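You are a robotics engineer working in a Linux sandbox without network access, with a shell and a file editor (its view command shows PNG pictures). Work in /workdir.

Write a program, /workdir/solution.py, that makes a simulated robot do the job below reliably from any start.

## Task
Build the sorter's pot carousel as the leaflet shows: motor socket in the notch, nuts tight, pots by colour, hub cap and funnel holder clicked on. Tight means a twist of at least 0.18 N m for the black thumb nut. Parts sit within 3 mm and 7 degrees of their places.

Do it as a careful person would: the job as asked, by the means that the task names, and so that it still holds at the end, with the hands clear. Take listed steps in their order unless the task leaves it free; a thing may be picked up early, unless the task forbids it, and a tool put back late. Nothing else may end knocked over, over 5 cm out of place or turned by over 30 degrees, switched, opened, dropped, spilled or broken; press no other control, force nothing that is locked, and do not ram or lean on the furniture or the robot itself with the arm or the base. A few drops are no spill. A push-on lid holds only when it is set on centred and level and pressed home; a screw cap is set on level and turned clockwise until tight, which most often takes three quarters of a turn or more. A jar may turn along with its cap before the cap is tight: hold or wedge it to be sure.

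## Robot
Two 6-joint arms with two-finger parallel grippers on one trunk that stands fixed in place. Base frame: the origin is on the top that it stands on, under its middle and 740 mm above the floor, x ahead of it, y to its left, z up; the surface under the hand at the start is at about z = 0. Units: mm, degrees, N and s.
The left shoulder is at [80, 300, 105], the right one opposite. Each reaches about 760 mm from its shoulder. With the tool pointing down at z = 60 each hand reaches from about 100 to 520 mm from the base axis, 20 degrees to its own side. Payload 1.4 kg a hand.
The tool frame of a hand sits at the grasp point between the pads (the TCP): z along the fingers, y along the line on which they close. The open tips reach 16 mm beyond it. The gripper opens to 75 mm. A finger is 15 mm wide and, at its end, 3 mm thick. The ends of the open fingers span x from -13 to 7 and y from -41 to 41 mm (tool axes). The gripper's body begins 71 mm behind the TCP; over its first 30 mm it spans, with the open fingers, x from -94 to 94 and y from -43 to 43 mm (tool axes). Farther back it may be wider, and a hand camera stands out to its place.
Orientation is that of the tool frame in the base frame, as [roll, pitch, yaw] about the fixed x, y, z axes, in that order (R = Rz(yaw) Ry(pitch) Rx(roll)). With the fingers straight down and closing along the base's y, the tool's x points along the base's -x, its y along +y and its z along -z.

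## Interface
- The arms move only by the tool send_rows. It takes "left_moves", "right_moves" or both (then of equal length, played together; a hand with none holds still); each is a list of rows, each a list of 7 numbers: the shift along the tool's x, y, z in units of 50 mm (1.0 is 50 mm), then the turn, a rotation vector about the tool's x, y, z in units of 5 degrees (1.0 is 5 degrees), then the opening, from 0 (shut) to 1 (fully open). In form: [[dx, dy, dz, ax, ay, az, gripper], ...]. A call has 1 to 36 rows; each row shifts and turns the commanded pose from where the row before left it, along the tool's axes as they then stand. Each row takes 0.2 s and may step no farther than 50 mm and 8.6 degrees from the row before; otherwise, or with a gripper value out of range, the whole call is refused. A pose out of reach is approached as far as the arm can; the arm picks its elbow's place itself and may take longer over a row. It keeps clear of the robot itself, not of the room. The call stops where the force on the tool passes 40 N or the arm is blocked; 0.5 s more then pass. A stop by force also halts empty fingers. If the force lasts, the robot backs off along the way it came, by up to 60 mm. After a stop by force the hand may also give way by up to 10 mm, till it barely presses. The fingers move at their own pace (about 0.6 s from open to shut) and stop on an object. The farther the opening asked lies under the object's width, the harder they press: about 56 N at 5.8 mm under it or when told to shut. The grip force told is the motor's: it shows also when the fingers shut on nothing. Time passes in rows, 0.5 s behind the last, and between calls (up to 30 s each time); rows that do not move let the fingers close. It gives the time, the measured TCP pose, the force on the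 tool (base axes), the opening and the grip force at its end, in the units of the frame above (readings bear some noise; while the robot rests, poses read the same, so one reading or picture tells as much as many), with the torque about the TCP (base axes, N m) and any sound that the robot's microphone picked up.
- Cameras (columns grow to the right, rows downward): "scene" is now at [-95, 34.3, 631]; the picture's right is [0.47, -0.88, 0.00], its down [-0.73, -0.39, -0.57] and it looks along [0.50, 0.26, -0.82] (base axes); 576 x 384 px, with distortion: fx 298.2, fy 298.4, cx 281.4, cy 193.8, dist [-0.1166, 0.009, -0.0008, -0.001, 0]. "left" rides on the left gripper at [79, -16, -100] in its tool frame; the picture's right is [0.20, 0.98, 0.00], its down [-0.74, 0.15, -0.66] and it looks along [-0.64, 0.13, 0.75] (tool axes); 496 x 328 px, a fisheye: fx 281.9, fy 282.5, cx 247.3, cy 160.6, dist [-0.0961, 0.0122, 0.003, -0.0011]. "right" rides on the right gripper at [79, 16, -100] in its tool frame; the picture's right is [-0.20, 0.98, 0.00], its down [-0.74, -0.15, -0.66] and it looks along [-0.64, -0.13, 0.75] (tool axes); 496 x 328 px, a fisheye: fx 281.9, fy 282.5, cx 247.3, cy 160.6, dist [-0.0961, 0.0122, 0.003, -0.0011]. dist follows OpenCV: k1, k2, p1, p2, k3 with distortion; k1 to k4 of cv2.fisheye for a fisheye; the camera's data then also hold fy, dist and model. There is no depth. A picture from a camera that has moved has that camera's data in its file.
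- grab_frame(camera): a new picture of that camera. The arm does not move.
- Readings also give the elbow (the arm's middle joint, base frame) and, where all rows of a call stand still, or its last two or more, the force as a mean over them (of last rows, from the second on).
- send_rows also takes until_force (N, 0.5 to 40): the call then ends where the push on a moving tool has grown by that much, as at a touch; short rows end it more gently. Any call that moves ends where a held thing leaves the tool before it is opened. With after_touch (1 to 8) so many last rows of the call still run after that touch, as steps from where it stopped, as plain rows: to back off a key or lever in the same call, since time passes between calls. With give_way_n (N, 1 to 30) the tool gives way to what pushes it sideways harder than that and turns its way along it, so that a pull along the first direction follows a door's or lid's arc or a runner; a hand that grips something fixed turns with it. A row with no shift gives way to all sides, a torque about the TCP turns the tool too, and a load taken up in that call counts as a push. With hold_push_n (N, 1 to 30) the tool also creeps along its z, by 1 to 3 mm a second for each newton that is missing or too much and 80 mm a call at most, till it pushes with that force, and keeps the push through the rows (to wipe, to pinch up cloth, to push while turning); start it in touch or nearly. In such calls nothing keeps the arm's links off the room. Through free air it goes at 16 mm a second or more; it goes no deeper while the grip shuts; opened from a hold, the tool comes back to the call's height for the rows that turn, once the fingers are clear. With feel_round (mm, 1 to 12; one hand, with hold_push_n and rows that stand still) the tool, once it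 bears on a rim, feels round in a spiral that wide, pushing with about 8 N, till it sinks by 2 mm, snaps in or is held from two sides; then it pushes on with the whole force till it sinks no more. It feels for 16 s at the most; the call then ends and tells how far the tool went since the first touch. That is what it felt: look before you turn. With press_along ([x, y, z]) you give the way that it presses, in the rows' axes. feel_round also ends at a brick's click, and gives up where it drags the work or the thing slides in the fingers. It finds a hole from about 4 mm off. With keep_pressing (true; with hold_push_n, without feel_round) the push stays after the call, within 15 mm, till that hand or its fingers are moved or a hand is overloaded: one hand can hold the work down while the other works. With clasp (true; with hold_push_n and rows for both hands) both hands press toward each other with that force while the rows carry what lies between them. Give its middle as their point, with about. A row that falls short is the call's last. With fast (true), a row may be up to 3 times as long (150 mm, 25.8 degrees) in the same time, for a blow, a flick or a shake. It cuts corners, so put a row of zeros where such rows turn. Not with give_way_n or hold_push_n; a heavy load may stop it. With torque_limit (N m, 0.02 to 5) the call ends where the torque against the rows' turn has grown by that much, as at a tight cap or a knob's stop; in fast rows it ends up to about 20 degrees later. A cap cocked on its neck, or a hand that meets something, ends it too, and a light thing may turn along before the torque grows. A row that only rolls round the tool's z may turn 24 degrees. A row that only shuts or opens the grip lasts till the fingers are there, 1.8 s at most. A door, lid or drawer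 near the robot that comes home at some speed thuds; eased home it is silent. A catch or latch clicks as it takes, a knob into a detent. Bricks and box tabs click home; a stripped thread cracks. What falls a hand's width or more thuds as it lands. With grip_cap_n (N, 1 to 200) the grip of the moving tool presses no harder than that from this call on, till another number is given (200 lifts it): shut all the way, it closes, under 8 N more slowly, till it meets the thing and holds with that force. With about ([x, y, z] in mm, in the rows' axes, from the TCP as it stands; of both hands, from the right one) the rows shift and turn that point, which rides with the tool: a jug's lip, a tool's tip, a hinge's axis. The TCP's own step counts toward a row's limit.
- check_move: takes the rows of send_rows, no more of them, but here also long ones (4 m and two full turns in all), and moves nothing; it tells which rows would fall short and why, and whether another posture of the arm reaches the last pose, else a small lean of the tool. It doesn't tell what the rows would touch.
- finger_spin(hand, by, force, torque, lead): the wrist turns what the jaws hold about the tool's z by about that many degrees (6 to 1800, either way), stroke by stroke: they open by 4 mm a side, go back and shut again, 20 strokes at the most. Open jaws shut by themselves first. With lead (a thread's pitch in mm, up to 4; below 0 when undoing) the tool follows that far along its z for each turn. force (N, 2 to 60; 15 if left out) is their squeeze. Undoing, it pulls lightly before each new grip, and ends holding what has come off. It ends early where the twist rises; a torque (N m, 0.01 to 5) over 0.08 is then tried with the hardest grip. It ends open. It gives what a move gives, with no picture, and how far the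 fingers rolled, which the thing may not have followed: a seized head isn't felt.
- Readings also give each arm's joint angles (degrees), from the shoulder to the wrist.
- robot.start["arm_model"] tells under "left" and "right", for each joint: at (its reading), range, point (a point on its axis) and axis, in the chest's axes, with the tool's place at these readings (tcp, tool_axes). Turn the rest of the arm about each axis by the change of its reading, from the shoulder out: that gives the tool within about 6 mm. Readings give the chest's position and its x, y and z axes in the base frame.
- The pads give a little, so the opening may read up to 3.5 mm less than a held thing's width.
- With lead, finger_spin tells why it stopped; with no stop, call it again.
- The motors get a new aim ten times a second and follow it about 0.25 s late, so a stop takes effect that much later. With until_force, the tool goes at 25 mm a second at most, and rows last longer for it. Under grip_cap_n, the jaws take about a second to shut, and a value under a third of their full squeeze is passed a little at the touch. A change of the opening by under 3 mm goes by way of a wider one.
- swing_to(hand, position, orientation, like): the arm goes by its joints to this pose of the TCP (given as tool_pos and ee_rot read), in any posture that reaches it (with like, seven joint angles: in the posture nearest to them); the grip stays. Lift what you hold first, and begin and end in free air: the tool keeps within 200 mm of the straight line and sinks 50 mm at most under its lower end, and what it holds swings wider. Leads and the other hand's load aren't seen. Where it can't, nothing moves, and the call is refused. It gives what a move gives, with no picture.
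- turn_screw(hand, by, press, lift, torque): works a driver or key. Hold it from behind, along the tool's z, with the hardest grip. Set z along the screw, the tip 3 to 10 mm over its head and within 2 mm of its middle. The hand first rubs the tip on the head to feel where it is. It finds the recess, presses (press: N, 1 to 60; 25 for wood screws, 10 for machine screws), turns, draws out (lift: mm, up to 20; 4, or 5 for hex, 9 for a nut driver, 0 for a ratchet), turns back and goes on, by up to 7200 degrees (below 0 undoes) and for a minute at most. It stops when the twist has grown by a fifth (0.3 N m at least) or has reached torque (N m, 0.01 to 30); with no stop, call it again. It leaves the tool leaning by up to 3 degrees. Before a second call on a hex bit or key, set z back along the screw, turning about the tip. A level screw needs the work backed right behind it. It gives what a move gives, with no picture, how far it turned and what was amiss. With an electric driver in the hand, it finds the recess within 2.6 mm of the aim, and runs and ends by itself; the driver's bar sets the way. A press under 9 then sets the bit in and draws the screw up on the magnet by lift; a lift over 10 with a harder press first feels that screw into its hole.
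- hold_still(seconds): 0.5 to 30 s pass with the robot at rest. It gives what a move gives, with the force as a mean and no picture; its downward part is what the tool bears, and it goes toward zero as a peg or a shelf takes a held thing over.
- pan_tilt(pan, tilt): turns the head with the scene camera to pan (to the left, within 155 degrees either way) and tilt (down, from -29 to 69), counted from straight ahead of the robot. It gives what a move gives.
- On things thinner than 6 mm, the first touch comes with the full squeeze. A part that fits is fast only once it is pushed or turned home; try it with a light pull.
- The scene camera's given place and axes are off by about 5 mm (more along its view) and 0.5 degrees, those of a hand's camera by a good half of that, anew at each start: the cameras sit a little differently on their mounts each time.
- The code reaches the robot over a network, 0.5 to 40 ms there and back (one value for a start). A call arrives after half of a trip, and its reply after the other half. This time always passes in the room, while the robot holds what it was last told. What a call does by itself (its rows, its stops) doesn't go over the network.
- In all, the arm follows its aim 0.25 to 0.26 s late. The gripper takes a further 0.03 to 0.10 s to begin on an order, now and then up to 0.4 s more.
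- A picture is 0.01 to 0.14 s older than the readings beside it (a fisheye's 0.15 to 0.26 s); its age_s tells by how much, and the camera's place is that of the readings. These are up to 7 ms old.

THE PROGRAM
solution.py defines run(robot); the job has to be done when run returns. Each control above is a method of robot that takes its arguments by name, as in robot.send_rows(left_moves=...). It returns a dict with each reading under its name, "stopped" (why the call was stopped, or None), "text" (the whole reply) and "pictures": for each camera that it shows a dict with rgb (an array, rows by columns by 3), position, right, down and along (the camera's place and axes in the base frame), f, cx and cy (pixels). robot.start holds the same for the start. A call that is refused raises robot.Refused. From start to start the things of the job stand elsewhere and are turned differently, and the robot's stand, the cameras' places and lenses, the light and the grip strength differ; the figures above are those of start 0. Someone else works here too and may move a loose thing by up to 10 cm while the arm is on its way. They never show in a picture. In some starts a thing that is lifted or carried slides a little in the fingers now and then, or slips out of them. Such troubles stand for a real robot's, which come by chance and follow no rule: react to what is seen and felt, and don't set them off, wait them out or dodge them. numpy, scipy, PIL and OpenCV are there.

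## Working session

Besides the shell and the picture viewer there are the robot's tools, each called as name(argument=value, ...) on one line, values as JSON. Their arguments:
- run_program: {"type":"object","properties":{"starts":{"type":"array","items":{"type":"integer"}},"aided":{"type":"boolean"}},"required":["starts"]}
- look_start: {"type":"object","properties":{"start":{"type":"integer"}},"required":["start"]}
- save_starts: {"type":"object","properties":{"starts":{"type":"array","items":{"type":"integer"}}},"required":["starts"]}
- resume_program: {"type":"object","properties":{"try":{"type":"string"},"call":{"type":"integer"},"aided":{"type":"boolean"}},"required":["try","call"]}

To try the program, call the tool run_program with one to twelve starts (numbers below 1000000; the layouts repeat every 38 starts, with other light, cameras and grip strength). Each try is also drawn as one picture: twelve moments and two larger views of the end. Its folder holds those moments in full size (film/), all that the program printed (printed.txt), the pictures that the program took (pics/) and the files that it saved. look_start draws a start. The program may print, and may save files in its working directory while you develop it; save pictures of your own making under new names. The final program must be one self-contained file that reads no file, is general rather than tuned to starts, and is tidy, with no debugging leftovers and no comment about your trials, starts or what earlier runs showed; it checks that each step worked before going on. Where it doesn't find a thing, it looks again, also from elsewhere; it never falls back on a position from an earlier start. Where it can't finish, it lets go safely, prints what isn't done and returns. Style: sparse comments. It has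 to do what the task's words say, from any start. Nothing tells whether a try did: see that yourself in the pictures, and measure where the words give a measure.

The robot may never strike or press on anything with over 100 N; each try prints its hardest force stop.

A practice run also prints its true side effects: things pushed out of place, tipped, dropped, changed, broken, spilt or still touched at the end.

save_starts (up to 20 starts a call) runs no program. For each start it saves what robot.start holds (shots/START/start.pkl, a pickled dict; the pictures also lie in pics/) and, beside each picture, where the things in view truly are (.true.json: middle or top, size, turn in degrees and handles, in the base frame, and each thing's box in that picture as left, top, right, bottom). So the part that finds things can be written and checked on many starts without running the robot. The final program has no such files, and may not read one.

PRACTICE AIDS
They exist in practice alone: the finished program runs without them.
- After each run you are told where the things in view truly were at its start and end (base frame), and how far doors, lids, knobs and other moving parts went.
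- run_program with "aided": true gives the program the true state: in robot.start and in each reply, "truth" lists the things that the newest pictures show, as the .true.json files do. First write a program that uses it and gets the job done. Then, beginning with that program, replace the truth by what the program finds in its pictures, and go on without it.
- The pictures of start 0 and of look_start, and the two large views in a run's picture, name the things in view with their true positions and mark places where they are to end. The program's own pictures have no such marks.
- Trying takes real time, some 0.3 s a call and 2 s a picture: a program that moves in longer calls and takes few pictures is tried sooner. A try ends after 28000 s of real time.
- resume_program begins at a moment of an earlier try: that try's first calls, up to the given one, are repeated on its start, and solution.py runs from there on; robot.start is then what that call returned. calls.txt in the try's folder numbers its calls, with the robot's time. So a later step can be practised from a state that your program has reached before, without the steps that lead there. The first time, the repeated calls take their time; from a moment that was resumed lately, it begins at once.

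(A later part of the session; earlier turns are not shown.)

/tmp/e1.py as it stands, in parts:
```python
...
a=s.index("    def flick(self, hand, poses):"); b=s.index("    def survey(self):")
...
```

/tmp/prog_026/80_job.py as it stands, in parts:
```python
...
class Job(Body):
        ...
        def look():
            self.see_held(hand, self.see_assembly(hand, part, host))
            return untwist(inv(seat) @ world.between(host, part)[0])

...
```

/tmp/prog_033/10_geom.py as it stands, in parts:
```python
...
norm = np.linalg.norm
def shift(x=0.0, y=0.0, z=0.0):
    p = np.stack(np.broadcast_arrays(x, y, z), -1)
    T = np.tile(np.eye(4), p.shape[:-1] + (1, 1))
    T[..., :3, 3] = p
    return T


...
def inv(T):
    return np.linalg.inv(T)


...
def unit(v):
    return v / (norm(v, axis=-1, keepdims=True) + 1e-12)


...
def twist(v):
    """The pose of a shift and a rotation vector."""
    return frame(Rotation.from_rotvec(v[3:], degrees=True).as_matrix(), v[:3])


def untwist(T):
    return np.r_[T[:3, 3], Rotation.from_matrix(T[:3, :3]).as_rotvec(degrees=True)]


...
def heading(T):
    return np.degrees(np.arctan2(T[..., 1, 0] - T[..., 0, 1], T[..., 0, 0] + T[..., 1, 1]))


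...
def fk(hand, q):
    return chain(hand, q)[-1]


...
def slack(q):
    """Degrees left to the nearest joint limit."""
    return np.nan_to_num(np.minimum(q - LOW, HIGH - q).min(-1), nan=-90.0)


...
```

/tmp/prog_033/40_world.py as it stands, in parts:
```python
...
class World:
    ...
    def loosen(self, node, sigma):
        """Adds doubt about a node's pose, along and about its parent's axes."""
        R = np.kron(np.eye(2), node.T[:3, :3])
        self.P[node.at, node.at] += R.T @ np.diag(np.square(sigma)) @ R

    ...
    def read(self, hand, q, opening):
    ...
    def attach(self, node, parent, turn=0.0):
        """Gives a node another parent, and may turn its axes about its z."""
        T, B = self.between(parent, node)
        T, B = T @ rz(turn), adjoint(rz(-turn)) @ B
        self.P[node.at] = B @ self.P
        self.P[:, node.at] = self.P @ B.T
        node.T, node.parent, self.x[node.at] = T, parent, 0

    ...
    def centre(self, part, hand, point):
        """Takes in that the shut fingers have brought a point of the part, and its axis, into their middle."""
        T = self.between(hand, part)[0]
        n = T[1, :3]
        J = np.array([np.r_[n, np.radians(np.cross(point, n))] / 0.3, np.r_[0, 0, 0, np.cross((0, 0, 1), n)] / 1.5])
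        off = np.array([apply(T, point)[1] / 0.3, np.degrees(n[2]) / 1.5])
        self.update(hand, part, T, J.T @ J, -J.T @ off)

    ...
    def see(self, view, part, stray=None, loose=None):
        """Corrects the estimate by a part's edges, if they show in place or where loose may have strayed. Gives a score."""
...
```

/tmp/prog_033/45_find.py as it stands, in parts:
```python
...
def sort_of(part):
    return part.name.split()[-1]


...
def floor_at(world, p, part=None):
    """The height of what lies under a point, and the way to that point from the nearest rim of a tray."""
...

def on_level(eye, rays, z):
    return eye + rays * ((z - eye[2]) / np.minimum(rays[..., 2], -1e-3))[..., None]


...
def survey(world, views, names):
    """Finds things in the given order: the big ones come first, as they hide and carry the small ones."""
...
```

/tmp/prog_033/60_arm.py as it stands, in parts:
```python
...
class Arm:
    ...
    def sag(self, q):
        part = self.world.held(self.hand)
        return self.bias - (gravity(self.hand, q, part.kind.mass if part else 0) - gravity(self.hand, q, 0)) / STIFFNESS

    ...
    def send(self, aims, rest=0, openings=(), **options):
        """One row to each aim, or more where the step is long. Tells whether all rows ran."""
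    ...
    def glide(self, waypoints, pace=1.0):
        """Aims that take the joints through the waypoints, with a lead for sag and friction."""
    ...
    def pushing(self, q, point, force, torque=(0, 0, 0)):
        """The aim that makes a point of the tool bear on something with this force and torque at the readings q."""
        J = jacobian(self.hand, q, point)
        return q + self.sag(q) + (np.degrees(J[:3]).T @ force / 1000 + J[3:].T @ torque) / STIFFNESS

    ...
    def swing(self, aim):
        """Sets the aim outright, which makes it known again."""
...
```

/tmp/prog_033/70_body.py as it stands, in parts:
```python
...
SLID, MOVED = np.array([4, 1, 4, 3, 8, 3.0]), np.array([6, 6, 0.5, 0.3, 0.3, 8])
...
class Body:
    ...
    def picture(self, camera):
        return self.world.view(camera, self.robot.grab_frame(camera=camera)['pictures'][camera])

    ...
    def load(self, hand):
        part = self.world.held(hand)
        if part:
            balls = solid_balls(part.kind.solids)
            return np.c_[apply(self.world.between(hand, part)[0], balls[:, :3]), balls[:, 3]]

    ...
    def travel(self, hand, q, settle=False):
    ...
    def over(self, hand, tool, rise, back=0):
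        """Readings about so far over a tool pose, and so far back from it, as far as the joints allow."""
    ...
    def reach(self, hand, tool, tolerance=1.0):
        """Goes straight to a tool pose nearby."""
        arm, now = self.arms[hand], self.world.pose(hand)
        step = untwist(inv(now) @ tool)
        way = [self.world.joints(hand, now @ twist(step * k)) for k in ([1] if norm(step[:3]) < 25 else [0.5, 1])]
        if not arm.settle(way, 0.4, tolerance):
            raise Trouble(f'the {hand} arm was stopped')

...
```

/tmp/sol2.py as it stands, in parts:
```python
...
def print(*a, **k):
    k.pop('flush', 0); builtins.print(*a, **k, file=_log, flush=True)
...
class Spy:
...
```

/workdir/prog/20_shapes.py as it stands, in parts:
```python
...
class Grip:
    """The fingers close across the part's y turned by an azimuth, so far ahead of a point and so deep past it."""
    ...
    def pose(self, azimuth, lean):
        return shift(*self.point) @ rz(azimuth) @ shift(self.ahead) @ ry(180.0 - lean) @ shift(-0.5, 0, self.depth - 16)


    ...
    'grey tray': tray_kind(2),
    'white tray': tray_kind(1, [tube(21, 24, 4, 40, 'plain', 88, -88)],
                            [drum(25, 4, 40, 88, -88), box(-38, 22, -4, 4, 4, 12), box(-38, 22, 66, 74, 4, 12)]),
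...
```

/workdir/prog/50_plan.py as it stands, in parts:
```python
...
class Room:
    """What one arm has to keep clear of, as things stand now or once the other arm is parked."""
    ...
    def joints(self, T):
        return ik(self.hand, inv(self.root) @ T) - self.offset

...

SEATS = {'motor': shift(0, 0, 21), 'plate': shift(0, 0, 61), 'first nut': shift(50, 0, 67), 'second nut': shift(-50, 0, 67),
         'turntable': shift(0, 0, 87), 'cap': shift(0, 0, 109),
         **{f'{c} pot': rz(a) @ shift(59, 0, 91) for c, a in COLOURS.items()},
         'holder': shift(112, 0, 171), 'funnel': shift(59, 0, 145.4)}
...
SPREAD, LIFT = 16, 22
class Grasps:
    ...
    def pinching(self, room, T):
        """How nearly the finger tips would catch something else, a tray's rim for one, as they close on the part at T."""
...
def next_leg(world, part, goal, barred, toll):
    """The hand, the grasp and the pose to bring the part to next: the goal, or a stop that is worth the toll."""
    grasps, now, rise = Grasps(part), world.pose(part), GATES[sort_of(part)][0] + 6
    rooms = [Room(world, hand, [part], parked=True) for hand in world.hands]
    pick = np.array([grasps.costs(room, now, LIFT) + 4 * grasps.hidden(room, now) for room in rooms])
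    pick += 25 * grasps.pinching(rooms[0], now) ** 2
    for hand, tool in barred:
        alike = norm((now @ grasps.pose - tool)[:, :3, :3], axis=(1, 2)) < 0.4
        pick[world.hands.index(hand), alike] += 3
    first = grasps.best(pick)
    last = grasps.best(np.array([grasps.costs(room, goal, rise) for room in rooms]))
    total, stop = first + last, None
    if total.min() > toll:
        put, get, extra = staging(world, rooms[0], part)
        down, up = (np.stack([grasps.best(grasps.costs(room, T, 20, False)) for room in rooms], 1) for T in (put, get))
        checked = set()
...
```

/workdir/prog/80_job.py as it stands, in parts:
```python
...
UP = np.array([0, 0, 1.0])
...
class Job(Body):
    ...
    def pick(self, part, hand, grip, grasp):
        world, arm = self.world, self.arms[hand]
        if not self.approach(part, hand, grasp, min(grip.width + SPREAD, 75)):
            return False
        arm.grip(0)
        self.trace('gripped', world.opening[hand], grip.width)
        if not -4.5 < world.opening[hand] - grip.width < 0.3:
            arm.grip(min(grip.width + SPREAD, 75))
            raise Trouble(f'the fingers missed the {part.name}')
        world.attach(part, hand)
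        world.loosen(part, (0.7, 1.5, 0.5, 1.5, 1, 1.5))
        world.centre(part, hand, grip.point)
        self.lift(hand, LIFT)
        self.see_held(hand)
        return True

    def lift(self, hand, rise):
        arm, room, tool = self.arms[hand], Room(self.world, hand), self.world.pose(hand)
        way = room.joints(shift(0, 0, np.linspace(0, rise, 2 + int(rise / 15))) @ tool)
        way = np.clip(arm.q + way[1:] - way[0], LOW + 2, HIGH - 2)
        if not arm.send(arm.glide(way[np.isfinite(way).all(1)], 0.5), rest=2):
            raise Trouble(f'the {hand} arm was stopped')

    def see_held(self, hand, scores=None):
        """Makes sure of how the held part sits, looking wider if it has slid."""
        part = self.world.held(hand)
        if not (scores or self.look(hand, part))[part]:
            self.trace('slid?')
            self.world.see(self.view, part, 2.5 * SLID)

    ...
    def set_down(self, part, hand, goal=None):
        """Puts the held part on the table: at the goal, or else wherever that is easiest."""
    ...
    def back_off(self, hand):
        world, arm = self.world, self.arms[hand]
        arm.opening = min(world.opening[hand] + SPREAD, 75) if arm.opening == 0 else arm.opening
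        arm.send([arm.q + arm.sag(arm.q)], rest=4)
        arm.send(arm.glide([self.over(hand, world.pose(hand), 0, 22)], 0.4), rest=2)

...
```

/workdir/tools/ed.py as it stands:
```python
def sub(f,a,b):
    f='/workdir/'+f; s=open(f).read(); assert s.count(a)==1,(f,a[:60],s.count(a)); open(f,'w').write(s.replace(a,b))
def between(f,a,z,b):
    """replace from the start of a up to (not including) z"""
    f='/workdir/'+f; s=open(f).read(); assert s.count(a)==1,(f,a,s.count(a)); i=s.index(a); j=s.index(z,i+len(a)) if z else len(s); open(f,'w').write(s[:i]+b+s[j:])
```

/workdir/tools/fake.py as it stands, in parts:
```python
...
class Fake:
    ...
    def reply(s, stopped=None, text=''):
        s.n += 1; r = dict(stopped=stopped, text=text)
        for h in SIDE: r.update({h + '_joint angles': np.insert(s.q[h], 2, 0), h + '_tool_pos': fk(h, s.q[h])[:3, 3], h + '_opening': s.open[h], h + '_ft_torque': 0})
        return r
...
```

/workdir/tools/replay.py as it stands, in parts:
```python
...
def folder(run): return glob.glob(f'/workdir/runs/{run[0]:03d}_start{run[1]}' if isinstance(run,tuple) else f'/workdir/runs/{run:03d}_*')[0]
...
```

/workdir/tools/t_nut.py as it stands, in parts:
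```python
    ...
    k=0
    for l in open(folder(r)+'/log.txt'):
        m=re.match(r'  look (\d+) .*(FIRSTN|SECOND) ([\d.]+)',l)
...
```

```bash
cd /workdir; sed -n 95,220p prog/40_world.py; cat tools/rp.py tools/replay.py | head -90
```

```text
        guess = q - self.errors(hand, q) @ x
        play, fresh = self.renewed(hand, guess)
        x[play] *= np.sqrt(1 - fresh)
        return within_range(hand, q - self.errors(hand, guess) @ x)

    def root(self, hand):
        return self.pose(self.feet[hand]) @ inv(self.feet[hand].T)

    def link(self, node):
        """A node's pose in the room, and its twist for a change of the state."""
        if node is None:
            return np.eye(4), np.zeros((6, len(self.x)))
        if isinstance(node, str):
            E, root = self.errors(node, self.q[node]), self.root(node)
            q = self.q[node] + E @ self.x
            return root @ fk(node, q), self.link(self.feet[node])[1] + adjoint(root) @ jacobian(node, q, 0) @ E
        T, B = self.link(node.parent)
        T = T @ node.T @ twist(self.x[node.at])
        B[:, node.at] += adjoint(T)
        return T, B

    def pose(self, node):
        if isinstance(node, str):
            return self.root(node) @ fk(node, self.true_joints(node))
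        return np.eye(4) if node is None else self.pose(node.parent) @ node.T @ twist(self.x[node.at])

    def between(self, a, b):
        """The pose of b from a, and its twist in b's axes for a change of the state."""
        (A, Ba), (B, Bb) = self.link(a), self.link(b)
        return inv(A) @ B, adjoint(inv(B)) @ (Bb - Ba)

    def attach(self, node, parent, turn=0.0):
        """Gives a node another parent, and may turn its axes about its z."""
        T, B = self.between(parent, node)
        T, B = T @ rz(turn), adjoint(rz(-turn)) @ B
        self.P[node.at] = B @ self.P
        self.P[:, node.at] = self.P @ B.T
        node.T, node.parent, self.x[node.at] = T, parent, 0

    def update(self, a, b, T, H, push=np.zeros(6)):
        """Takes in that b lies at T from a, with the information H."""
        before = self.x.copy()
        for _ in range(3):
            now, B = self.between(a, b)
            PB = self.P @ B.T
            gain = PB @ inv(np.eye(6) + H @ B @ PB)
            self.x = before + gain @ (H @ (untwist(inv(now) @ T) + B @ (self.x - before)) + push)
        self.P -= gain @ H @ PB.T
        self.P = (self.P + self.P.T) / 2

    def tie(self, a, b, T, sigma):
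        """Takes in that b lies at T from a, with these doubts along and about a's axes."""
        R = np.kron(np.eye(2), T[:3, :3])
        self.update(a, b, T, R.T @ np.diag(1 / np.square(sigma)) @ R)

    def centre(self, part, hand, point):
        """Takes in that the shut fingers have brought a point of the part, and its axis, into their middle."""
        T = self.between(hand, part)[0]
        n = T[1, :3]
        J = np.array([np.r_[n, np.radians(np.cross(point, n))] / 0.3, np.r_[0, 0, 0, np.cross((0, 0, 1), n)] / 1.5])
        off = np.array([apply(T, point)[1] / 0.3, np.degrees(n[2]) / 1.5])
        self.update(hand, part, T, J.T @ J, -J.T @ off)

    def camera(self, view):
        node = self.cameras[view.camera]
        if view.camera == 'scene':
            node.T = view.told
        return node

    def family(self, part):
        """A part and all that is mounted on it."""
        return [part] + [p for child in self.known() if child.parent is part for p in self.family(child)]

    def scene(self, view, without=()):
        """The shapes that may hide things in a view, in its camera's axes."""
        shapes = [(part.kind.shape, self.pose(part)) for part in self.known() if part not in without]
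        for hand, (q, opening) in view.posture.items():
            frames = self.root(hand) @ np.array(chain(hand, self.true_joints(hand, q)))
            shapes += [(FINGERS[s], frames[6] @ shift(0, s * opening / 2, 0)) for s in FINGERS] + [(PALM, frames[6])]
            shapes += [(FOOT, self.pose(self.feet[hand])), *zip(LIMBS[:2] if hand == view.camera else LIMBS, frames)]
            shapes += [] if hand == view.camera else [(BRACKET, frames[6])]
        back = inv(self.pose(self.camera(view)))
        return [(shape, back @ T) for shape, T in shapes + [(MAST, np.eye(4))]]

    def view(self, camera, data):
        return View(camera, data, {hand: (self.q[hand], self.opening[hand]) for hand in SIDE})

    def take_in(self, view, node, fit, doubt):
        soften = inv(np.eye(6) + fit.H @ np.diag(np.square(doubt)))
        self.update(self.camera(view), node, fit.T, soften @ fit.H, soften @ fit.b)

    def in_sight(self, view, part):
        T = self.between(self.camera(view), part)[0]
        return len(view.outline(part.kind.shape, T, self.scene(view, [part]))[0]) > 60

    def see(self, view, part, stray=None, loose=None):
        """Corrects the estimate by a part's edges, if they show in place or where loose may have strayed. Gives a score."""
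        T, B = self.between(self.camera(view), part)
        others, loose = self.scene(view, [part]), loose or part
        doubt = np.array([2, 2, 2, 1, 1, 1] if part.kind.rough else [0.15] * 6)
        prior = B @ self.P @ B.T + np.diag(doubt ** 2)
        fit = view.refine(part.kind.shape, T, prior, others)
        score = fit.score if fit and fit.surprise < 30 else 0.0
        if stray is not None and score < 0.8:
            D = B[:, loose.at] @ np.kron(np.eye(2), loose.T[:3, :3]).T * stray
            wide = view.refine(part.kind.shape, T, prior + D @ D.T, others)
            if wide and wide.surprise < 30 and wide.count > 45 and wide.score > max(score + 0.08, 0.58):
                fit, score = wide, wide.score
                self.loosen(loose, stray)
        if score < (0.6 if stray is None else 0.5) or fit.count < 14 + 11 * view.fisheye:
            return 0.0
        self.take_in(view, part, fit, doubt)
        return score

    def see_fingers(self, view):
        """Finds the camera's true place on the hand from the outline of the open fingers."""
        hand, half = view.camera, self.opening[view.camera] / 2
        pair = joined([(FINGERS[s], shift(0, s * half, 0)) for s in FINGERS])
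        T, B = self.between(self.cameras[hand], hand)
        doubt = np.array([0.25, 0.15, 0.25, 0.2, 0.2, 0.2])
        fit = view.refine(pair, T, B @ self.P @ B.T + np.diag(doubt ** 2),
                          only=lambda P, paints: (paints.min(1) == 0) & (P[:, 2] > -34))
        if fit is None or fit.score < 0.7:
            return False
        self.take_in(view, hand, fit, doubt)
        return True
_s=open('/workdir/tools/replay.py').read(); exec(_s.split("if __name__")[0]); exec('def ck'+_s.split("def ck")[1])
def crop(run,n,part,pt,R,size=400,draw=(),dots=True,after=True):
    w,v,d=load(run,n); b=w.parts[part]
    if after:
        for k in draw: w.see(v,w.parts[k])
    T=w.between(w.camera(v),b)[0]; C=apply(T,np.array(pt,float)); c=v.pixels(C); r=R*v.f[0]/norm(C); sc=size/(2*r)
    M=np.float32([[sc,0,-(c[0]-r)*sc],[0,sc,-(c[1]-r)*sc]])
    im=cv2.warpAffine(bright(v.rgb),M,(size,size),flags=cv2.INTER_CUBIC)
    for k,col in zip(draw if dots else (),[(255,0,255),(0,255,0),(255,255,0),(0,255,255)]):
        p=w.parts[k];T=w.between(w.camera(v),p)[0]
        P,al,pa=v.outline(p.kind.shape,T,w.scene(v,[p]),600)
        for u in v.pixels(apply(T,P)): cv2.circle(im,tuple(((M@np.r_[u,1])*16).astype(int)),12,col,-1,cv2.LINE_AA,4)
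    cv2.putText(im,f'{run[1]}:{n}',(5,20),0,.6,(255,255,0),2)
    return im
exec(open('/workdir/tools/lib.py').read())
src=open('/workdir/dev/hooks.py').read();exec(src[src.index('def dump'):src.index('def checkpoint')])
def folder(run): return glob.glob(f'/workdir/runs/{run[0]:03d}_start{run[1]}' if isinstance(run,tuple) else f'/workdir/runs/{run:03d}_*')[0]
def load(run,n):
    d=pickle.load(open(f'{folder(run)}/v{n}.pkl','rb'));w=undump(World(),d['state'])
    return w,w.view(d['camera'],d['data']),d
def diag(w,v,p,stray=np.zeros(6),sc=4):
    T,B=w.between(w.camera(v),p);R=np.kron(np.eye(2),p.T[:3,:3])
    others=w.scene(v,[p])
    f=v.refine(p.kind.shape,T,B@w.P@B.T+R.T@np.diag(np.square(stray))@R+.02*np.eye(6),others)
    if f is None: print(p.name,'not in view');return np.zeros((9,9,3),np.uint8)
    P,al,pa=v.outline(p.kind.shape,f.T,others);uv,n,J=v.traces(f.T,P,al);d,s,keyed=v.match(uv,n,pa,.8)
    hit=ramp(np.abs(d),1.8,.8)*ramp(s,.08,.3)
    print(p.name,f'score {f.score:.2f} surprise {f.surprise:.1f} n {f.count}',untwist(inv(T)@f.T),{PAINTS[a]+'/'+PAINTS[b]:(int(m.sum()),round(float(hit[m].mean()),2)) for a,b in {tuple(sorted(x)) for x in pa} for m in [(np.sort(pa,1)==(a,b)).all(1)]})
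    lo=np.maximum(uv.min(0)-12,0).astype(int);hi=(uv.max(0)+12).astype(int);sc=min(sc*2,max(2,int(800/max(hi-lo))))
    im=cv2.resize(bright(v.rgb)[lo[1]:hi[1],lo[0]:hi[0]],None,fx=sc,fy=sc,interpolation=cv2.INTER_CUBIC)
    for u,h in zip(uv,hit): cv2.circle(im,tuple((((u-lo+.5)*sc-.5)*16).astype(int)),20,(0,int(255*h),int(255*(1-h))),-1,cv2.LINE_AA,4)
    return im
if __name__=='__main__' and len(sys.argv)>3:
    ims=[]
    for n in sys.argv[2].split(','):
        w,v,d=load(int(sys.argv[1]),int(n))
        ims+=[diag(w,v,w.parts[k],eval(sys.argv[4]) if len(sys.argv)>4 else np.zeros(6)) for k in sys.argv[3].split(',')]
    sheet(ims,'view/a.png',1700)
def ck(run,n): return undump(World(),pickle.load(open(f'{folder(run)}/ck{n}.pkl','rb')))
def views(run,ns,name='view/a.png',sc=.62):
    sheet([cv2.resize(cv2.imread(f'{folder(run)}/o{n:03d}.jpg'),None,fx=sc,fy=sc,interpolation=cv2.INTER_AREA) for n in ns],name)
def strip(items,name='view/a.png',sc=.47):
    import re
    ims=[]
    for r,ns in items:
        have=sorted(int(re.findall(r'o(\d+)\.jpg',f)[-1]) for f in glob.glob(folder(r)+'/o*.jpg'))
        for n in ns:
            n=min(have,key=lambda k:abs(k-n));i=cv2.resize(cv2.imread(f'{folder(r)}/o{n:03d}.jpg'),None,fx=sc,fy=sc,interpolation=cv2.INTER_AREA)
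            cv2.putText(i,f'{r[1]}:{n}',(3,i.shape[0]-6),0,.6,(0,0,0),4);cv2.putText(i,f'{r[1]}:{n}',(3,i.shape[0]-6),0,.6,(0,255,255),1);ims.append(i)
    sheet(ims,name)
```

```bash
cd /workdir; export OMP_NUM_THREADS=1 OPENBLAS_NUM_THREADS=1; cat > /tmp/h6.py <<'E'
exec(open('/workdir/tools/rp.py').read())
import re
for run,nut in (((26,62),'second nut'),((29,85),'second nut'),((33,123),'second nut'),((33,150),'second nut'),((29,93),'second nut'),((29,94),'second nut'),((29,96),'second nut'),((26,52),'first nut'),((26,41),'second nut')):
    L=open(folder(run)+'/log.txt').read(); L=L[L.index(nut+'  t='):]
    L=L[:L.index('gripped')] if 'gripped' in L else L
    ns=[int(x) for x in re.findall(r'look (\d+) . [^\n]*'+nut[:5].upper(),L)][-3:]; out=[]
    for n in ns:
        w,v,d=load(run,n); p=w.parts[nut]; t=w.parts['white tray']
        s0=w.see(v,p,MOVED); a0=norm(floor_at(w,w.pose(p)[:3,3])[1]); t0=time.process_time(); s=w.see(v,t); a1=norm(floor_at(w,w.pose(p)[:3,3])[1])
        out.append(f'{n}: nut {s0:.2f} z{w.pose(p)[2,3]:.1f} {a0:.1f} tray {s:.2f} -> {a1:.1f}')
    print(run,run[1]%38,' | '.join(out))
E
python3 /tmp/h6.py
```

```text
(26, 62) 24 229: nut 0.86 z4.9 1.8 tray 0.84 -> 1.5 | 231: nut 0.79 z4.8 1.8 tray 0.73 -> 1.7 | 235: nut 0.69 z4.9 1.7 tray 0.80 -> 1.7
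(29, 85) 9 229: nut 0.58 z-1.5 8.0 tray 0.76 -> 8.2
(33, 123) 9 227: nut 0.92 z1.8 5.5 tray 0.98 -> 5.9 | 229: nut 0.93 z1.8 5.5 tray 0.90 -> 5.8 | 231: nut 0.89 z1.8 5.5 tray 0.81 -> 5.8
(33, 150) 36 216: nut 0.77 z5.0 10.8 tray 0.66 -> 10.8 | 220: nut 0.59 z5.0 10.8 tray 0.63 -> 10.8 | 222: nut 0.57 z5.0 10.8 tray 0.62 -> 10.8
(29, 93) 17 220: nut 0.86 z4.3 10.7 tray 0.80 -> 10.7 | 222: nut 0.75 z4.3 10.7 tray 0.76 -> 10.5 | 226: nut 0.52 z3.8 11.2 tray 0.75 -> 11.3
(29, 94) 18 208: nut 0.77 z5.2 8.9 tray 0.83 -> 8.9 | 210: nut 0.53 z5.0 8.8 tray 0.82 -> 8.8 | 214: nut 0.54 z4.9 8.8 tray 0.89 -> 8.7
(29, 96) 20 217: nut 0.87 z3.6 39.0 tray 0.92 -> 38.8 | 221: nut 0.72 z3.5 39.0 tray 0.91 -> 38.9 | 225: nut 0.73 z3.4 39.0 tray 0.90 -> 39.0
(26, 52) 14 117: nut 0.90 z4.7 11.2 tray 0.66 -> 11.1 | 119: nut 0.88 z4.8 11.1 tray 0.70 -> 11.0 | 123: nut 0.72 z4.9 11.0 tray 0.72 -> 10.9
(26, 41) 3 215: nut 0.88 z4.1 11.4 tray 0.65 -> 11.8 | 217: nut 0.84 z4.1 11.4 tray 0.83 -> 12.0 | 221: nut 0.58 z4.3 11.3 tray 0.90 -> 11.9
```

```bash
cd /workdir; export OMP_NUM_THREADS=1 OPENBLAS_NUM_THREADS=1; sed -n 1,58p prog/10_geom.py; python3 - <<'E'
exec(open('/workdir/tools/ed.py').read())
sub('prog/45_find.py', '''def on_level(eye, rays, z):''', '''def rim_under(world, part):
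    """For a nut that sits right on a tray's rim, the way along it toward the tray's middle; else zero."""
    p, tray = world.pose(part)[:3, 3], world.parts['white tray']
    away = floor_at(world, p)[1]
    if sort_of(part) != 'nut' or tray.T is None or norm(away) > 6 or p[2] < 3:
        return np.zeros(3)
    along = unit(np.cross((0, 0, 1), away))
    return along * np.sign(along @ (world.pose(tray)[:3, 3] - p))


def on_level(eye, rays, z):''')
sub('prog/50_plan.py', '''    pick += 25 * grasps.pinching(rooms[0], now) ** 2
''', '''    pick += 25 * grasps.pinching(rooms[0], now) ** 2
    pick += 150 * norm(np.cross((now @ grasps.pose)[:, :3, 1], rim_under(world, part)), axis=1) ** 2
''')
sub('prog/80_job.py', '''        world.attach(part, hand)
        world.loosen(part, (0.7, 1.5, 0.5, 1.5, 1, 1.5))
        world.centre(part, hand, grip.point)
        self.lift(hand, LIFT)
        self.see_held(hand)
        return True
''', '''        rim = rim_under(world, part)
        world.attach(part, hand)
        world.loosen(part, (0.7, 1.5, 0.5, 1.5, 1, 1.5))
        world.centre(part, hand, grip.point)
        if rim.any():
            self.pry(part, hand, rim)
        self.lift(hand, LIFT)
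        self.see_held(hand)
        return True

    def pry(self, nut, hand, along):
        """Levers a held nut off a rim that it may be wedged on, and bears down meanwhile so that the tray stays."""
        world, arm = self.world, self.arms[hand]
        tool, edge = world.pose(hand), world.pose(nut)[:3, 3] + 4 * UP + 12.7 * along
        way = [world.joints(hand, twist(np.r_[edge, np.cross(UP, along) * a]) @ shift(*-edge) @ tool) for a in range(0, 33, 4)]
        aims = [arm.pushing(q, fk(hand, q)[:3, 3], -10 * UP) for q in way]
        arm.send([*np.linspace(arm.aim, aims[0], 4)[1:], *aims], rest=3)
        arm.send([arm.q + arm.sag(arm.q)], rest=2)
        world.loosen(nut, (1, 0.3, 1, 4, 4, 2))
''')
E
cat > dev/p1.py <<'E'
def run(robot):
    spy = Spy(robot); job = Job(spy); w = job.world
    def tell(tag):
        for t in spy.raw or []:
            if 'nut' in t['name'] or 'tray' in t['name'] or 'funnel' in t['name']: print('   ', tag, t['name'], t['centre'], t['yaw'], t.get('tilt'))
    try:
        for hand, arm in job.arms.items():
            if w.pose(hand)[2, 3] < 170: arm.swing(arm.q + (0, -6, -10, -3, 0, 0))
        job.survey(); job.mark('go')
        nut = min((w.parts[k] for k in ('first nut', 'second nut')), key=lambda p: norm(floor_at(w, w.pose(p)[:3, 3])[1]))
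        _pry = job.pry
        def pry(*a):
            print('PRY', a[2].round(2), (w.pose(a[1])[:3, 1]).round(2)); _pry(*a); job.look(a[1], nut); tell('pried')
        job.pry = pry
        for _ in range(4):
            hand, grip, grasp, stop = next_leg(w, nut, w.pose(w.parts['base']) @ SEATS[nut.name], [], 5)
            print('leg', hand, nut.kind.grips.index(grip), stop is not None, rim_under(w, nut))
            if job.pick(nut, hand, grip, grasp): break
        tell('lifted'); print('tray score', w.see(job.view, w.parts['white tray']))
        job.lift(hand, 15); job.see_held(hand); tell('higher'); print('tray score', w.see(job.view, w.parts['white tray']))
        print('in hand', untwist(inv(grasp)).round(1), untwist(w.between(hand, nut)[0]).round(1))
        job.set_down(nut, hand); tell('down')
    except Exception: print(traceback.format_exc())
E
./mk hooks p1; python3 tools/names.py; python3 tools/fake.py 24 1; python3 tools/fake.py 24 2
```

```text
"""Builds the pot carousel: finds the parts by their shapes, then sets each one in place under the hand's camera."""
import re

import cv2
import numpy as np
from scipy.spatial.transform import Rotation

# ---------------------------------------------------------------- geometry and kinematics (mm, degrees)

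SIDE = {'left': 1.0, 'right': -1.0}
OTHER = {'left': 'right', 'right': 'left'}
LOW = np.array([-148., -88, 2, -88, 2, -118])
HIGH = np.array([173., 118, 175, 88, 178, 118])
norm = np.linalg.norm


def shift(x=0.0, y=0.0, z=0.0):
    p = np.stack(np.broadcast_arrays(x, y, z), -1)
    T = np.tile(np.eye(4), p.shape[:-1] + (1, 1))
    T[..., :3, 3] = p
    return T


def spin(axis, angle):
    a, i, j = np.radians(angle), (axis + 1) % 3, (axis + 2) % 3
    T = np.tile(np.eye(4), np.shape(a) + (1, 1))
    T[..., i, i] = T[..., j, j] = np.cos(a)
    T[..., j, i], T[..., i, j] = np.sin(a), -np.sin(a)
    return T


def rx(angle):
    return spin(0, angle)


def ry(angle):
    return spin(1, angle)


def rz(angle):
    return spin(2, angle)


def frame(R, p=(0, 0, 0)):
    T = np.eye(4)
    T[:3, :3], T[:3, 3] = R, p
    return T


def inv(T):
    return np.linalg.inv(T)


def apply(T, P):
    return P @ np.swapaxes(T[..., :3, :3], -1, -2) + (T[..., None, :3, 3] if T.ndim > 2 else T[:3, 3])


def unit(v):
2436 solution.py
unused globals: ['all_truth', 'finger_shape', 'os', 'pot_kind', 'qfine', 'resume', 'run', 'sheet', 'sys']
unused methods: []
stored, never read: ['last', 'truth']
unknown attrs: ['MORE', 'SIZE', 'min']
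24 12 902s cpu 42 pla:R+; graze -4 11 row 0/5 plate back_off<set_down<advance<mount; l38; l142; hol:R+; fun:R+
24 12 890s cpu 48 pla:R+; graze -4 11 row 0/5 plate back_off<set_down<advance<mount; l38; l142; hol:R+; fun:R+
```

run_program(starts=[24,62,100,138], aided=true)

```text
start 24: the program ran to its end; ended at 88 s after 31 calls; force stops 0; side effects: none; picture: runs/034_start24/film.png
truly, at the start (base frame, mm): carousel base middle [348.0, 155.0, 94.0], turned -166.0 degrees; stepper motor middle [258.0, -41.0, 53.0], turned -90.0 degrees; motor plate middle [342.0, -98.0, 15.0], turned -90.0 degrees; turntable middle [386.0, 460.0, 15.0], turned -89.0 degrees; red sorting pot middle [181.0, 421.0, 18.0], turned 165.0 degrees; yellow sorting pot middle [319.0, 318.0, 22.0], turned -119.0 degrees; green sorting pot middle [98.0, 484.0, 18.0], turned 155.0 degrees; blue sorting pot middle [235.0, 320.0, 22.0], turned -16.0 degrees; feed funnel middle [576.0, -156.0, 23.0], turned 39.0 degrees; black thumb nut middle [181.0, -31.0, 7.0], turned 114.0 degrees; black thumb nut middle [211.0, -182.0, 13.0], turned 90.0 degrees; hub cap middle [400.0, 336.0, 12.0], turned -72.0 degrees; funnel holder middle [434.0, -133.0, 14.0], turned -11.0 degrees; grey pot tray middle [349.0, 418.0, 5.0], turned -89.0 degrees; teal club t-shirt middle [331.0, -442.0, 39.0], its own corners (two of the hem, then the upper outer ends) [[412.0, -447.0, 6.0], [336.0, -465.0, 5.0], [315.0, -344.0, 5.0], [392.0, -515.0, 7.0]], the middle of its top edge [239.0, -389.0, 6.0], 17% lying open; shirt basket middle [340.0, -432.0, 40.0], turned 180.0 degrees
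truly, at the end (base frame, mm): carousel base middle [348.0, 155.0, 94.0], turned -166.0 degrees; stepper motor middle [259.0, -43.0, 53.0], turned -90.0 degrees; motor plate middle [342.0, -100.0, 15.0], turned -90.0 degrees; turntable middle [386.0, 460.0, 15.0], turned -89.0 degrees; red sorting pot middle [181.0, 421.0, 18.0], turned 165.0 degrees; green sorting pot middle [98.0, 484.0, 18.0], turned 155.0 degrees; feed funnel middle [576.0, -156.0, 23.0], turned 39.0 degrees; black thumb nut middle [181.0, -31.0, 7.0], turned 114.0 degrees; black thumb nut middle [212.0, -185.0, 13.0], turned 90.0 degrees; funnel holder middle [431.0, -135.0, 14.0], turned -11.0 degrees; white motor tray middle [350.0, -135.0, 20.0], turned -90.0 degrees; teal club t-shirt middle [331.0, -442.0, 39.0], its own corners (two of the hem, then the upper outer ends) [[412.0, -447.0, 6.0], [336.0, -465.0, 5.0], [315.0, -344.0, 5.0], [392.0, -515.0, 7.0]], the middle of its top edge [239.0, -389.0, 6.0], 17% lying open; shirt basket middle [340.0, -432.0, 40.0], turned 180.0 degrees

start 62: the program ran to its end; ended at 81 s after 29 calls; force stops 0; side effects: none; picture: runs/034_start62/film.png
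truly, at the start (base frame, mm): carousel base middle [348.0, 155.0, 94.0], turned -166.0 degrees; stepper motor middle [258.0, -41.0, 53.0], turned -90.0 degrees; motor plate middle [342.0, -98.0, 15.0], turned -90.0 degrees; turntable middle [386.0, 460.0, 15.0], turned -89.0 degrees; red sorting pot middle [181.0, 421.0, 18.0], turned 165.0 degrees; yellow sorting pot middle [319.0, 318.0, 22.0], turned -119.0 degrees; green sorting pot middle [98.0, 484.0, 18.0], turned 155.0 degrees; blue sorting pot middle [235.0, 320.0, 22.0], turned -16.0 degrees; feed funnel middle [576.0, -156.0, 23.0], turned 39.0 degrees; black thumb nut middle [181.0, -31.0, 7.0], turned 114.0 degrees; black thumb nut middle [211.0, -182.0, 13.0], turned 90.0 degrees; hub cap middle [400.0, 336.0, 12.0], turned -72.0 degrees; funnel holder middle [434.0, -133.0, 14.0], turned -11.0 degrees; grey pot tray middle [349.0, 418.0, 5.0], turned -89.0 degrees; teal club t-shirt middle [331.0, -442.0, 39.0], its own corners (two of the hem, then the upper outer ends) [[412.0, -447.0, 6.0], [336.0, -465.0, 5.0], [315.0, -344.0, 5.0], [392.0, -515.0, 7.0]], the middle of its top edge [239.0, -389.0, 6.0], 17% lying open; shirt basket middle [340.0, -432.0, 40.0], turned 180.0 degrees
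truly, at the end (base frame, mm): carousel base middle [348.0, 155.0, 94.0], turned -166.0 degrees; stepper motor middle [258.0, -43.0, 53.0], turned -90.0 degrees; motor plate middle [342.0, -99.0, 15.0], turned -90.0 degrees; turntable middle [386.0, 460.0, 15.0], turned -89.0 degrees; red sorting pot middle [181.0, 421.0, 18.0], turned 165.0 degrees; green sorting pot middle [98.0, 484.0, 18.0], turned 155.0 degrees; blue sorting pot middle [235.0, 320.0, 22.0], turned -16.0 degrees; feed funnel middle [576.0, -156.0, 23.0], turned 39.0 degrees; black thumb nut middle [181.0, -31.0, 7.0], turned 114.0 degrees; black thumb nut middle [211.0, -184.0, 13.0], turned 90.0 degrees; funnel holder middle [434.0, -134.0, 14.0], turned -11.0 degrees; white motor tray middle [350.0, -135.0, 20.0], turned -90.0 degrees; teal club t-shirt middle [331.0, -442.0, 39.0], its own corners (two of the hem, then the upper outer ends) [[412.0, -447.0, 6.0], [336.0, -465.0, 5.0], [315.0, -344.0, 5.0], [392.0, -515.0, 7.0]], the middle of its top edge [239.0, -389.0, 6.0], 17% lying open; shirt basket middle [340.0, -432.0, 40.0], turned 180.0 degrees

start 100: the program ran to its end; ended at 76 s after 26 calls; force stops 1, the hardest at 40 N; side effects: car tray b is still touched; picture: runs/034_start100/film.png
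truly, at the start (base frame, mm): carousel base middle [348.0, 155.0, 94.0], turned -166.0 degrees; stepper motor middle [258.0, -41.0, 53.0], turned -90.0 degrees; motor plate middle [342.0, -98.0, 15.0], turned -90.0 degrees; turntable middle [386.0, 460.0, 15.0], turned -89.0 degrees; red sorting pot middle [181.0, 421.0, 18.0], turned 165.0 degrees; yellow sorting pot middle [319.0, 318.0, 22.0], turned -119.0 degrees; green sorting pot middle [98.0, 484.0, 18.0], turned 155.0 degrees; blue sorting pot middle [235.0, 320.0, 22.0], turned -16.0 degrees; feed funnel middle [576.0, -156.0, 23.0], turned 39.0 degrees; black thumb nut middle [181.0, -31.0, 7.0], turned 114.0 degrees; black thumb nut middle [211.0, -182.0, 13.0], turned 90.0 degrees; hub cap middle [400.0, 336.0, 12.0], turned -72.0 degrees; funnel holder middle [434.0, -133.0, 14.0], turned -11.0 degrees; grey pot tray middle [349.0, 418.0, 5.0], turned -89.0 degrees; teal club t-shirt middle [331.0, -442.0, 39.0], its own corners (two of the hem, then the upper outer ends) [[412.0, -447.0, 6.0], [336.0, -465.0, 5.0], [315.0, -344.0, 5.0], [392.0, -515.0, 7.0]], the middle of its top edge [239.0, -389.0, 6.0], 17% lying open; shirt basket middle [340.0, -432.0, 40.0], turned 180.0 degrees
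truly, at the end (base frame, mm): carousel base middle [348.0, 155.0, 94.0], turned -166.0 degrees; stepper motor middle [258.0, -41.0, 53.0], turned -90.0 degrees; motor plate middle [342.0, -98.0, 15.0], turned -90.0 degrees; turntable middle [386.0, 460.0, 15.0], turned -89.0 degrees; red sorting pot middle [181.0, 421.0, 18.0], turned 165.0 degrees; yellow sorting pot middle [319.0, 318.0, 22.0], turned -119.0 degrees; green sorting pot middle [98.0, 484.0, 18.0], turned 155.0 degrees; blue sorting pot middle [235.0, 320.0, 22.0], turned -16.0 degrees; feed funnel middle [576.0, -156.0, 23.0], turned 39.0 degrees; black thumb nut middle [181.0, -31.0, 7.0], turned 114.0 degrees; black thumb nut middle [211.0, -182.0, 13.0], turned 90.0 degrees; hub cap middle [400.0, 336.0, 12.0], turned -72.0 degrees; funnel holder middle [434.0, -133.0, 14.0], turned -11.0 degrees; white motor tray middle [350.0, -133.0, 20.0], turned -90.0 degrees; shirt basket middle [340.0, -432.0, 40.0], turned 180.0 degrees; teal club t-shirt middle [331.0, -442.0, 39.0], its own corners (two of the hem, then the upper outer ends) [[412.0, -447.0, 6.0], [336.0, -465.0, 5.0], [315.0, -344.0, 5.0], [392.0, -515.0, 7.0]], the middle of its top edge [239.0, -389.0, 6.0], 17% lying open

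start 138: the program ran to its end; ended at 84 s after 30 calls; force stops 0; side effects: none; picture: runs/034_start138/film.png
truly, at the start (base frame, mm): carousel base middle [348.0, 155.0, 94.0], turned -166.0 degrees; stepper motor middle [258.0, -41.0, 53.0], turned -90.0 degrees; motor plate middle [342.0, -98.0, 15.0], turned -90.0 degrees; turntable middle [386.0, 460.0, 15.0], turned -89.0 degrees; red sorting pot middle [181.0, 421.0, 18.0], turned 165.0 degrees; yellow sorting pot middle [319.0, 318.0, 22.0], turned -119.0 degrees; green sorting pot middle [98.0, 484.0, 18.0], turned 155.0 degrees; blue sorting pot middle [235.0, 320.0, 22.0], turned -16.0 degrees; feed funnel middle [576.0, -156.0, 23.0], turned 39.0 degrees; black thumb nut middle [181.0, -31.0, 7.0], turned 114.0 degrees; black thumb nut middle [211.0, -182.0, 13.0], turned 90.0 degrees; hub cap middle [400.0, 336.0, 12.0], turned -72.0 degrees; funnel holder middle [434.0, -133.0, 14.0], turned -11.0 degrees; grey pot tray middle [349.0, 418.0, 5.0], turned -89.0 degrees; teal club t-shirt middle [331.0, -442.0, 39.0], its own corners (two of the hem, then the upper outer ends) [[412.0, -447.0, 6.0], [336.0, -465.0, 5.0], [315.0, -344.0, 5.0], [392.0, -515.0, 7.0]], the middle of its top edge [239.0, -389.0, 6.0], 17% lying open; shirt basket middle [340.0, -432.0, 40.0], turned 180.0 degrees
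truly, at the end (base frame, mm): carousel base middle [348.0, 155.0, 94.0], turned -166.0 degrees; stepper motor middle [257.0, -43.0, 53.0], turned -92.0 degrees; motor plate middle [340.0, -99.0, 15.0], turned -90.0 degrees; turntable middle [386.0, 460.0, 15.0], turned -89.0 degrees; red sorting pot middle [181.0, 421.0, 18.0], turned 165.0 degrees; green sorting pot middle [98.0, 484.0, 18.0], turned 155.0 degrees; feed funnel middle [576.0, -156.0, 23.0], turned 39.0 degrees; black thumb nut middle [181.0, -31.0, 7.0], turned 114.0 degrees; black thumb nut middle [211.0, -186.0, 13.0], turned 90.0 degrees; funnel holder middle [432.0, -136.0, 14.0], turned -12.0 degrees; white motor tray middle [350.0, -136.0, 20.0], turned -90.0 degrees; teal club t-shirt middle [331.0, -442.0, 39.0], its own corners (two of the hem, then the upper outer ends) [[412.0, -447.0, 6.0], [336.0, -465.0, 5.0], [315.0, -344.0, 5.0], [392.0, -515.0, 7.0]], the middle of its top edge [239.0, -389.0, 6.0], 17% lying open; shirt basket middle [340.0, -432.0, 40.0], turned 180.0 degrees
```

```bash
cd /workdir; for s in 24 62 100 138; do echo == $s; sed -n '/^CK/,$p' runs/034_start$s/log.txt | grep -v "181.0, -31\|grey pot\|funnel" | cut -c1-170; done
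```

```text
== 24
CK 20 go  t=31 cpu=45 real=143
leg left 2 False [ 0.  1. -0.]
  look 23 l motor 0.64, SECOND 0.82, firstn 0.68
  look 25 l motor 0.72, SECOND 0.86, firstn 0.70
  look 29 l motor 0.72, SECOND 0.79, firstn 0.65
[29] round 0.36
[30] gripped 24.7 25.5
PRY [ 0.  1. -0.] [ 0.03 -1.    0.01]
   TEXT 31 send_rows stopped in row 13 (left hand): the held thing left the tool; the commanded pose is now the measured one
Traceback (most recent call last):
  File "solution.py", line 2431, in run
    if job.pick(nut, hand, grip, grasp): break
       ~~~~~~~~^^^^^^^^^^^^^^^^^^^^^^^^
  File "solution.py", line 1876, in pick
    self.pry(part, hand, rim)
    ~~~~~~~~^^^^^^^^^^^^^^^^^
  File "solution.py", line 2426, in pry
    print('PRY', a[2].round(2), (w.pose(a[1])[:3, 1]).round(2)); _pry(*a); job.look(a[1], nut); tell('pried')
                                                                 ~~~~^^^^
  File "solution.py", line 1887, in pry
    arm.send([*np.linspace(arm.aim, aims[0], 4)[1:], *aims], rest=3)
    ~~~~~~~~^^^^^^^^^^^^^^^^^^^^^^^^^^^^^^^^^^^^^^^^^^^^^^^^^^^^^^^^
  File "solution.py", line 1517, in send
    raise Lost(part)
<run_path>.Lost: the second nut is not where it was

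== 62
CK 20 go  t=31 cpu=44 real=143
leg left 2 False [-0.  1.  0.]
  look 23 l SECOND 0.81, firstn 0.93
  settle miss [ 1.8 -0.2 -4.4] [-0.2  0.6 -0.1 -0.2 -0.1 -0.1]
  look 25 l SECOND 0.83, firstn 0.76
  look 27 l SECOND 0.83, firstn 0.74
[27] round 0.45
[28] gripped 24.6 25.5
PRY [-0.  1.  0.] [ 0.1  -0.99  0.03]
   TEXT 29 send_rows stopped in row 12 (left hand): the held thing left the tool; the commanded pose is now the measured one
Traceback (most recent call last):
  File "solution.py", line 2431, in run
    if job.pick(nut, hand, grip, grasp): break
       ~~~~~~~~^^^^^^^^^^^^^^^^^^^^^^^^
  File "solution.py", line 1876, in pick
    self.pry(part, hand, rim)
    ~~~~~~~~^^^^^^^^^^^^^^^^^
  File "solution.py", line 2426, in pry
    print('PRY', a[2].round(2), (w.pose(a[1])[:3, 1]).round(2)); _pry(*a); job.look(a[1], nut); tell('pried')
                                                                 ~~~~^^^^
  File "solution.py", line 1887, in pry
    arm.send([*np.linspace(arm.aim, aims[0], 4)[1:], *aims], rest=3)
    ~~~~~~~~^^^^^^^^^^^^^^^^^^^^^^^^^^^^^^^^^^^^^^^^^^^^^^^^^^^^^^^^
  File "solution.py", line 1517, in send
    raise Lost(part)
<run_path>.Lost: the second nut is not where it was

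== 100
CK 20 go  t=31 cpu=44 real=142
leg left 2 False [ 0.  1. -0.]
  look 23 l motor 0.73, SECOND 0.81, firstn 0.79
  look 25 l motor 0.77, SECOND 0.83, firstn 0.79
   TEXT 26 send_rows stopped in row 3 (left hand): the force on the tool passed its limit at 40 N (the readings are from after the stop); the commanded pose is now the me
  settle miss [2.1 0.9 1.4] [-0.5  0.9 -2.1  1.8 -0.8 -0.3]
Traceback (most recent call last):
  File "solution.py", line 2431, in run
    if job.pick(nut, hand, grip, grasp): break
       ~~~~~~~~^^^^^^^^^^^^^^^^^^^^^^^^
  File "solution.py", line 1864, in pick
    if not self.approach(part, hand, grasp, min(grip.width + SPREAD, 75)):
           ~~~~~~~~~~~~~^^^^^^^^^^^^^^^^^^^^^^^^^^^^^^^^^^^^^^^^^^^^^^^^^
  File "solution.py", line 1845, in approach
    self.reach(hand, world.pose(part) @ grasp)
    ~~~~~~~~~~^^^^^^^^^^^^^^^^^^^^^^^^^^^^^^^^
  File "solution.py", line 1683, in reach
    raise Trouble(f'the {hand} arm was stopped')
<run_path>.Trouble: the left arm was stopped

== 138
CK 20 go  t=31 cpu=45 real=138
leg left 2 False [-0.01  1.    0.  ]
  look 23 l motor 0.69, SECOND 0.83, firstn 0.85
  settle miss [ 0.2  1.  -3.5] [-0.  -0.3  1.4 -0.8  0.  -0.2]
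  look 25 l motor 0.74, SECOND 0.86, firstn 0.84
  look 28 l motor 0.62, SECOND 0.84, firstn 0.78
[28] round 1.33
[29] gripped 24.7 25.5
PRY [-0.01  1.    0.  ] [ 0.06 -1.    0.01]
   TEXT 30 send_rows stopped in row 13 (left hand): the held thing left the tool; the commanded pose is now the measured one
Traceback (most recent call last):
  File "solution.py", line 2431, in run
    if job.pick(nut, hand, grip, grasp): break
       ~~~~~~~~^^^^^^^^^^^^^^^^^^^^^^^^
  File "solution.py", line 1876, in pick
    self.pry(part, hand, rim)
    ~~~~~~~~^^^^^^^^^^^^^^^^^
  File "solution.py", line 2426, in pry
    print('PRY', a[2].round(2), (w.pose(a[1])[:3, 1]).round(2)); _pry(*a); job.look(a[1], nut); tell('pried')
                                                                 ~~~~^^^^
  File "solution.py", line 1887, in pry
    arm.send([*np.linspace(arm.aim, aims[0], 4)[1:], *aims], rest=3)
    ~~~~~~~~^^^^^^^^^^^^^^^^^^^^^^^^^^^^^^^^^^^^^^^^^^^^^^^^^^^^^^^^
  File "solution.py", line 1517, in send
    raise Lost(part)
<run_path>.Lost: the second nut is not where it was
```

```bash
cd /workdir; export OMP_NUM_THREADS=1 OPENBLAS_NUM_THREADS=1; cat > dev/p2.py <<'E'
def run(robot):
    spy = Spy(robot); job = Job(spy); w = job.world; hand = 'right'; arm = job.arms[hand]
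    variant = int(abs(spy.start['left_wrist_force'][0] * 10 + spy.start['right_wrist_force'][1] * 10)) % 2
    def tell(tag):
        job.picture(hand)
        out = [f"{t['name'][6:11]} {t['centre']} y{t['yaw']} t{t.get('tilt')}" for t in spy.raw or [] if 'nut' in t['name'] and t['centre'][1] < -100 or 'white' in t['name'] or 'plate' in t['name']]
        print('  ', tag, 'open', w.opening[hand], 'tq', arm.reply.get(hand + '_ft_torque'), 'tilt', untwist(w.pose(hand) @ inv(T0[0]))[3:].round(), *out)
    T0 = [np.eye(4)]
    try:
        for h, a in job.arms.items():
            if w.pose(h)[2, 3] < 170: a.swing(a.q + (0, -6, -10, -3, 0, 0))
        job.survey(); job.mark('go')
        nut = min((w.parts[k] for k in ('first nut', 'second nut')), key=lambda p: norm(floor_at(w, w.pose(p)[:3, 3])[1]))
        tests = [('in', 0, (0, 1, 0), (10, 20, 30, 40)), ('twist', 0, (0, 0, 1), (8, 16, 0, -8, -16, 0)), ('out', 0, (0, -1, 0), (8, 16, 24)), ('along', 90, (-1, 0, 0), (10, 18, 26))]
        for name, az, axis, angles in tests:
            w.attach(nut, None, -heading(w.pose(nut)))
            grip = Grip((0, 0, 9.5), 25.5, 6.5 if az == 0 else 3.5)
            G = [grip.pose(a, 0) for a in ((90, 270) if az == 0 else (0, 180))]
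            grasp = max(G, key=lambda g: slack(Room(w, hand).joints(w.pose(nut) @ g)))
            print('TEST', name, Room(w, hand).joints(w.pose(nut) @ grasp).round())
            arm.opening = 42
            for back, rise in ((0, 75), (22, 0)):
                job.travel(hand, job.over(hand, w.pose(nut) @ grasp, rise, back), settle=not rise); job.look(hand, nut)
            job.reach(hand, shift(0, 0, 4) @ w.pose(nut) @ grasp); job.look(hand, nut)
            arm.send(arm.glide([w.joints(hand, w.pose(nut) @ grasp)], .2), rest=2)
            arm.grip(0); tool = T0[0] = w.pose(hand); tell('grip')
            edge = w.pose(nut)[:3, 3] + 4 * UP + (12.7 * np.array([0, 1, 0]) if name == 'along' else 0); last = 0
            for a in angles:
                way = [w.joints(hand, twist(np.r_[edge, np.multiply(axis, b)]) @ shift(*-edge) @ tool) for b in np.linspace(last, a, 4)]; last = a
                ok = arm.send([arm.pushing(q, fk(hand, q)[:3, 3], -(12 if name != 'out' else 3) * UP) for q in way], rest=6); tell(f'{name} {a}')
                if not ok or w.opening[hand] < 15: break
            arm.send([arm.q + arm.sag(arm.q)], rest=2); job.back_off(hand); tell('off')
            arm.swing(arm.q + arm.sag(arm.q))
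            t = [t for t in spy.raw if 'nut' in t['name'] and t['centre'][1] < -100]
            if t and (t[0]['tilt'] > 3 or abs(t[0]['centre'][2] - 13) > 1): print('FREE?'); break
            w.loosen(nut, MOVED)
    except Exception: print(traceback.format_exc()[-500:])
E
./mk hooks p2
```

```text
2450 solution.py
```

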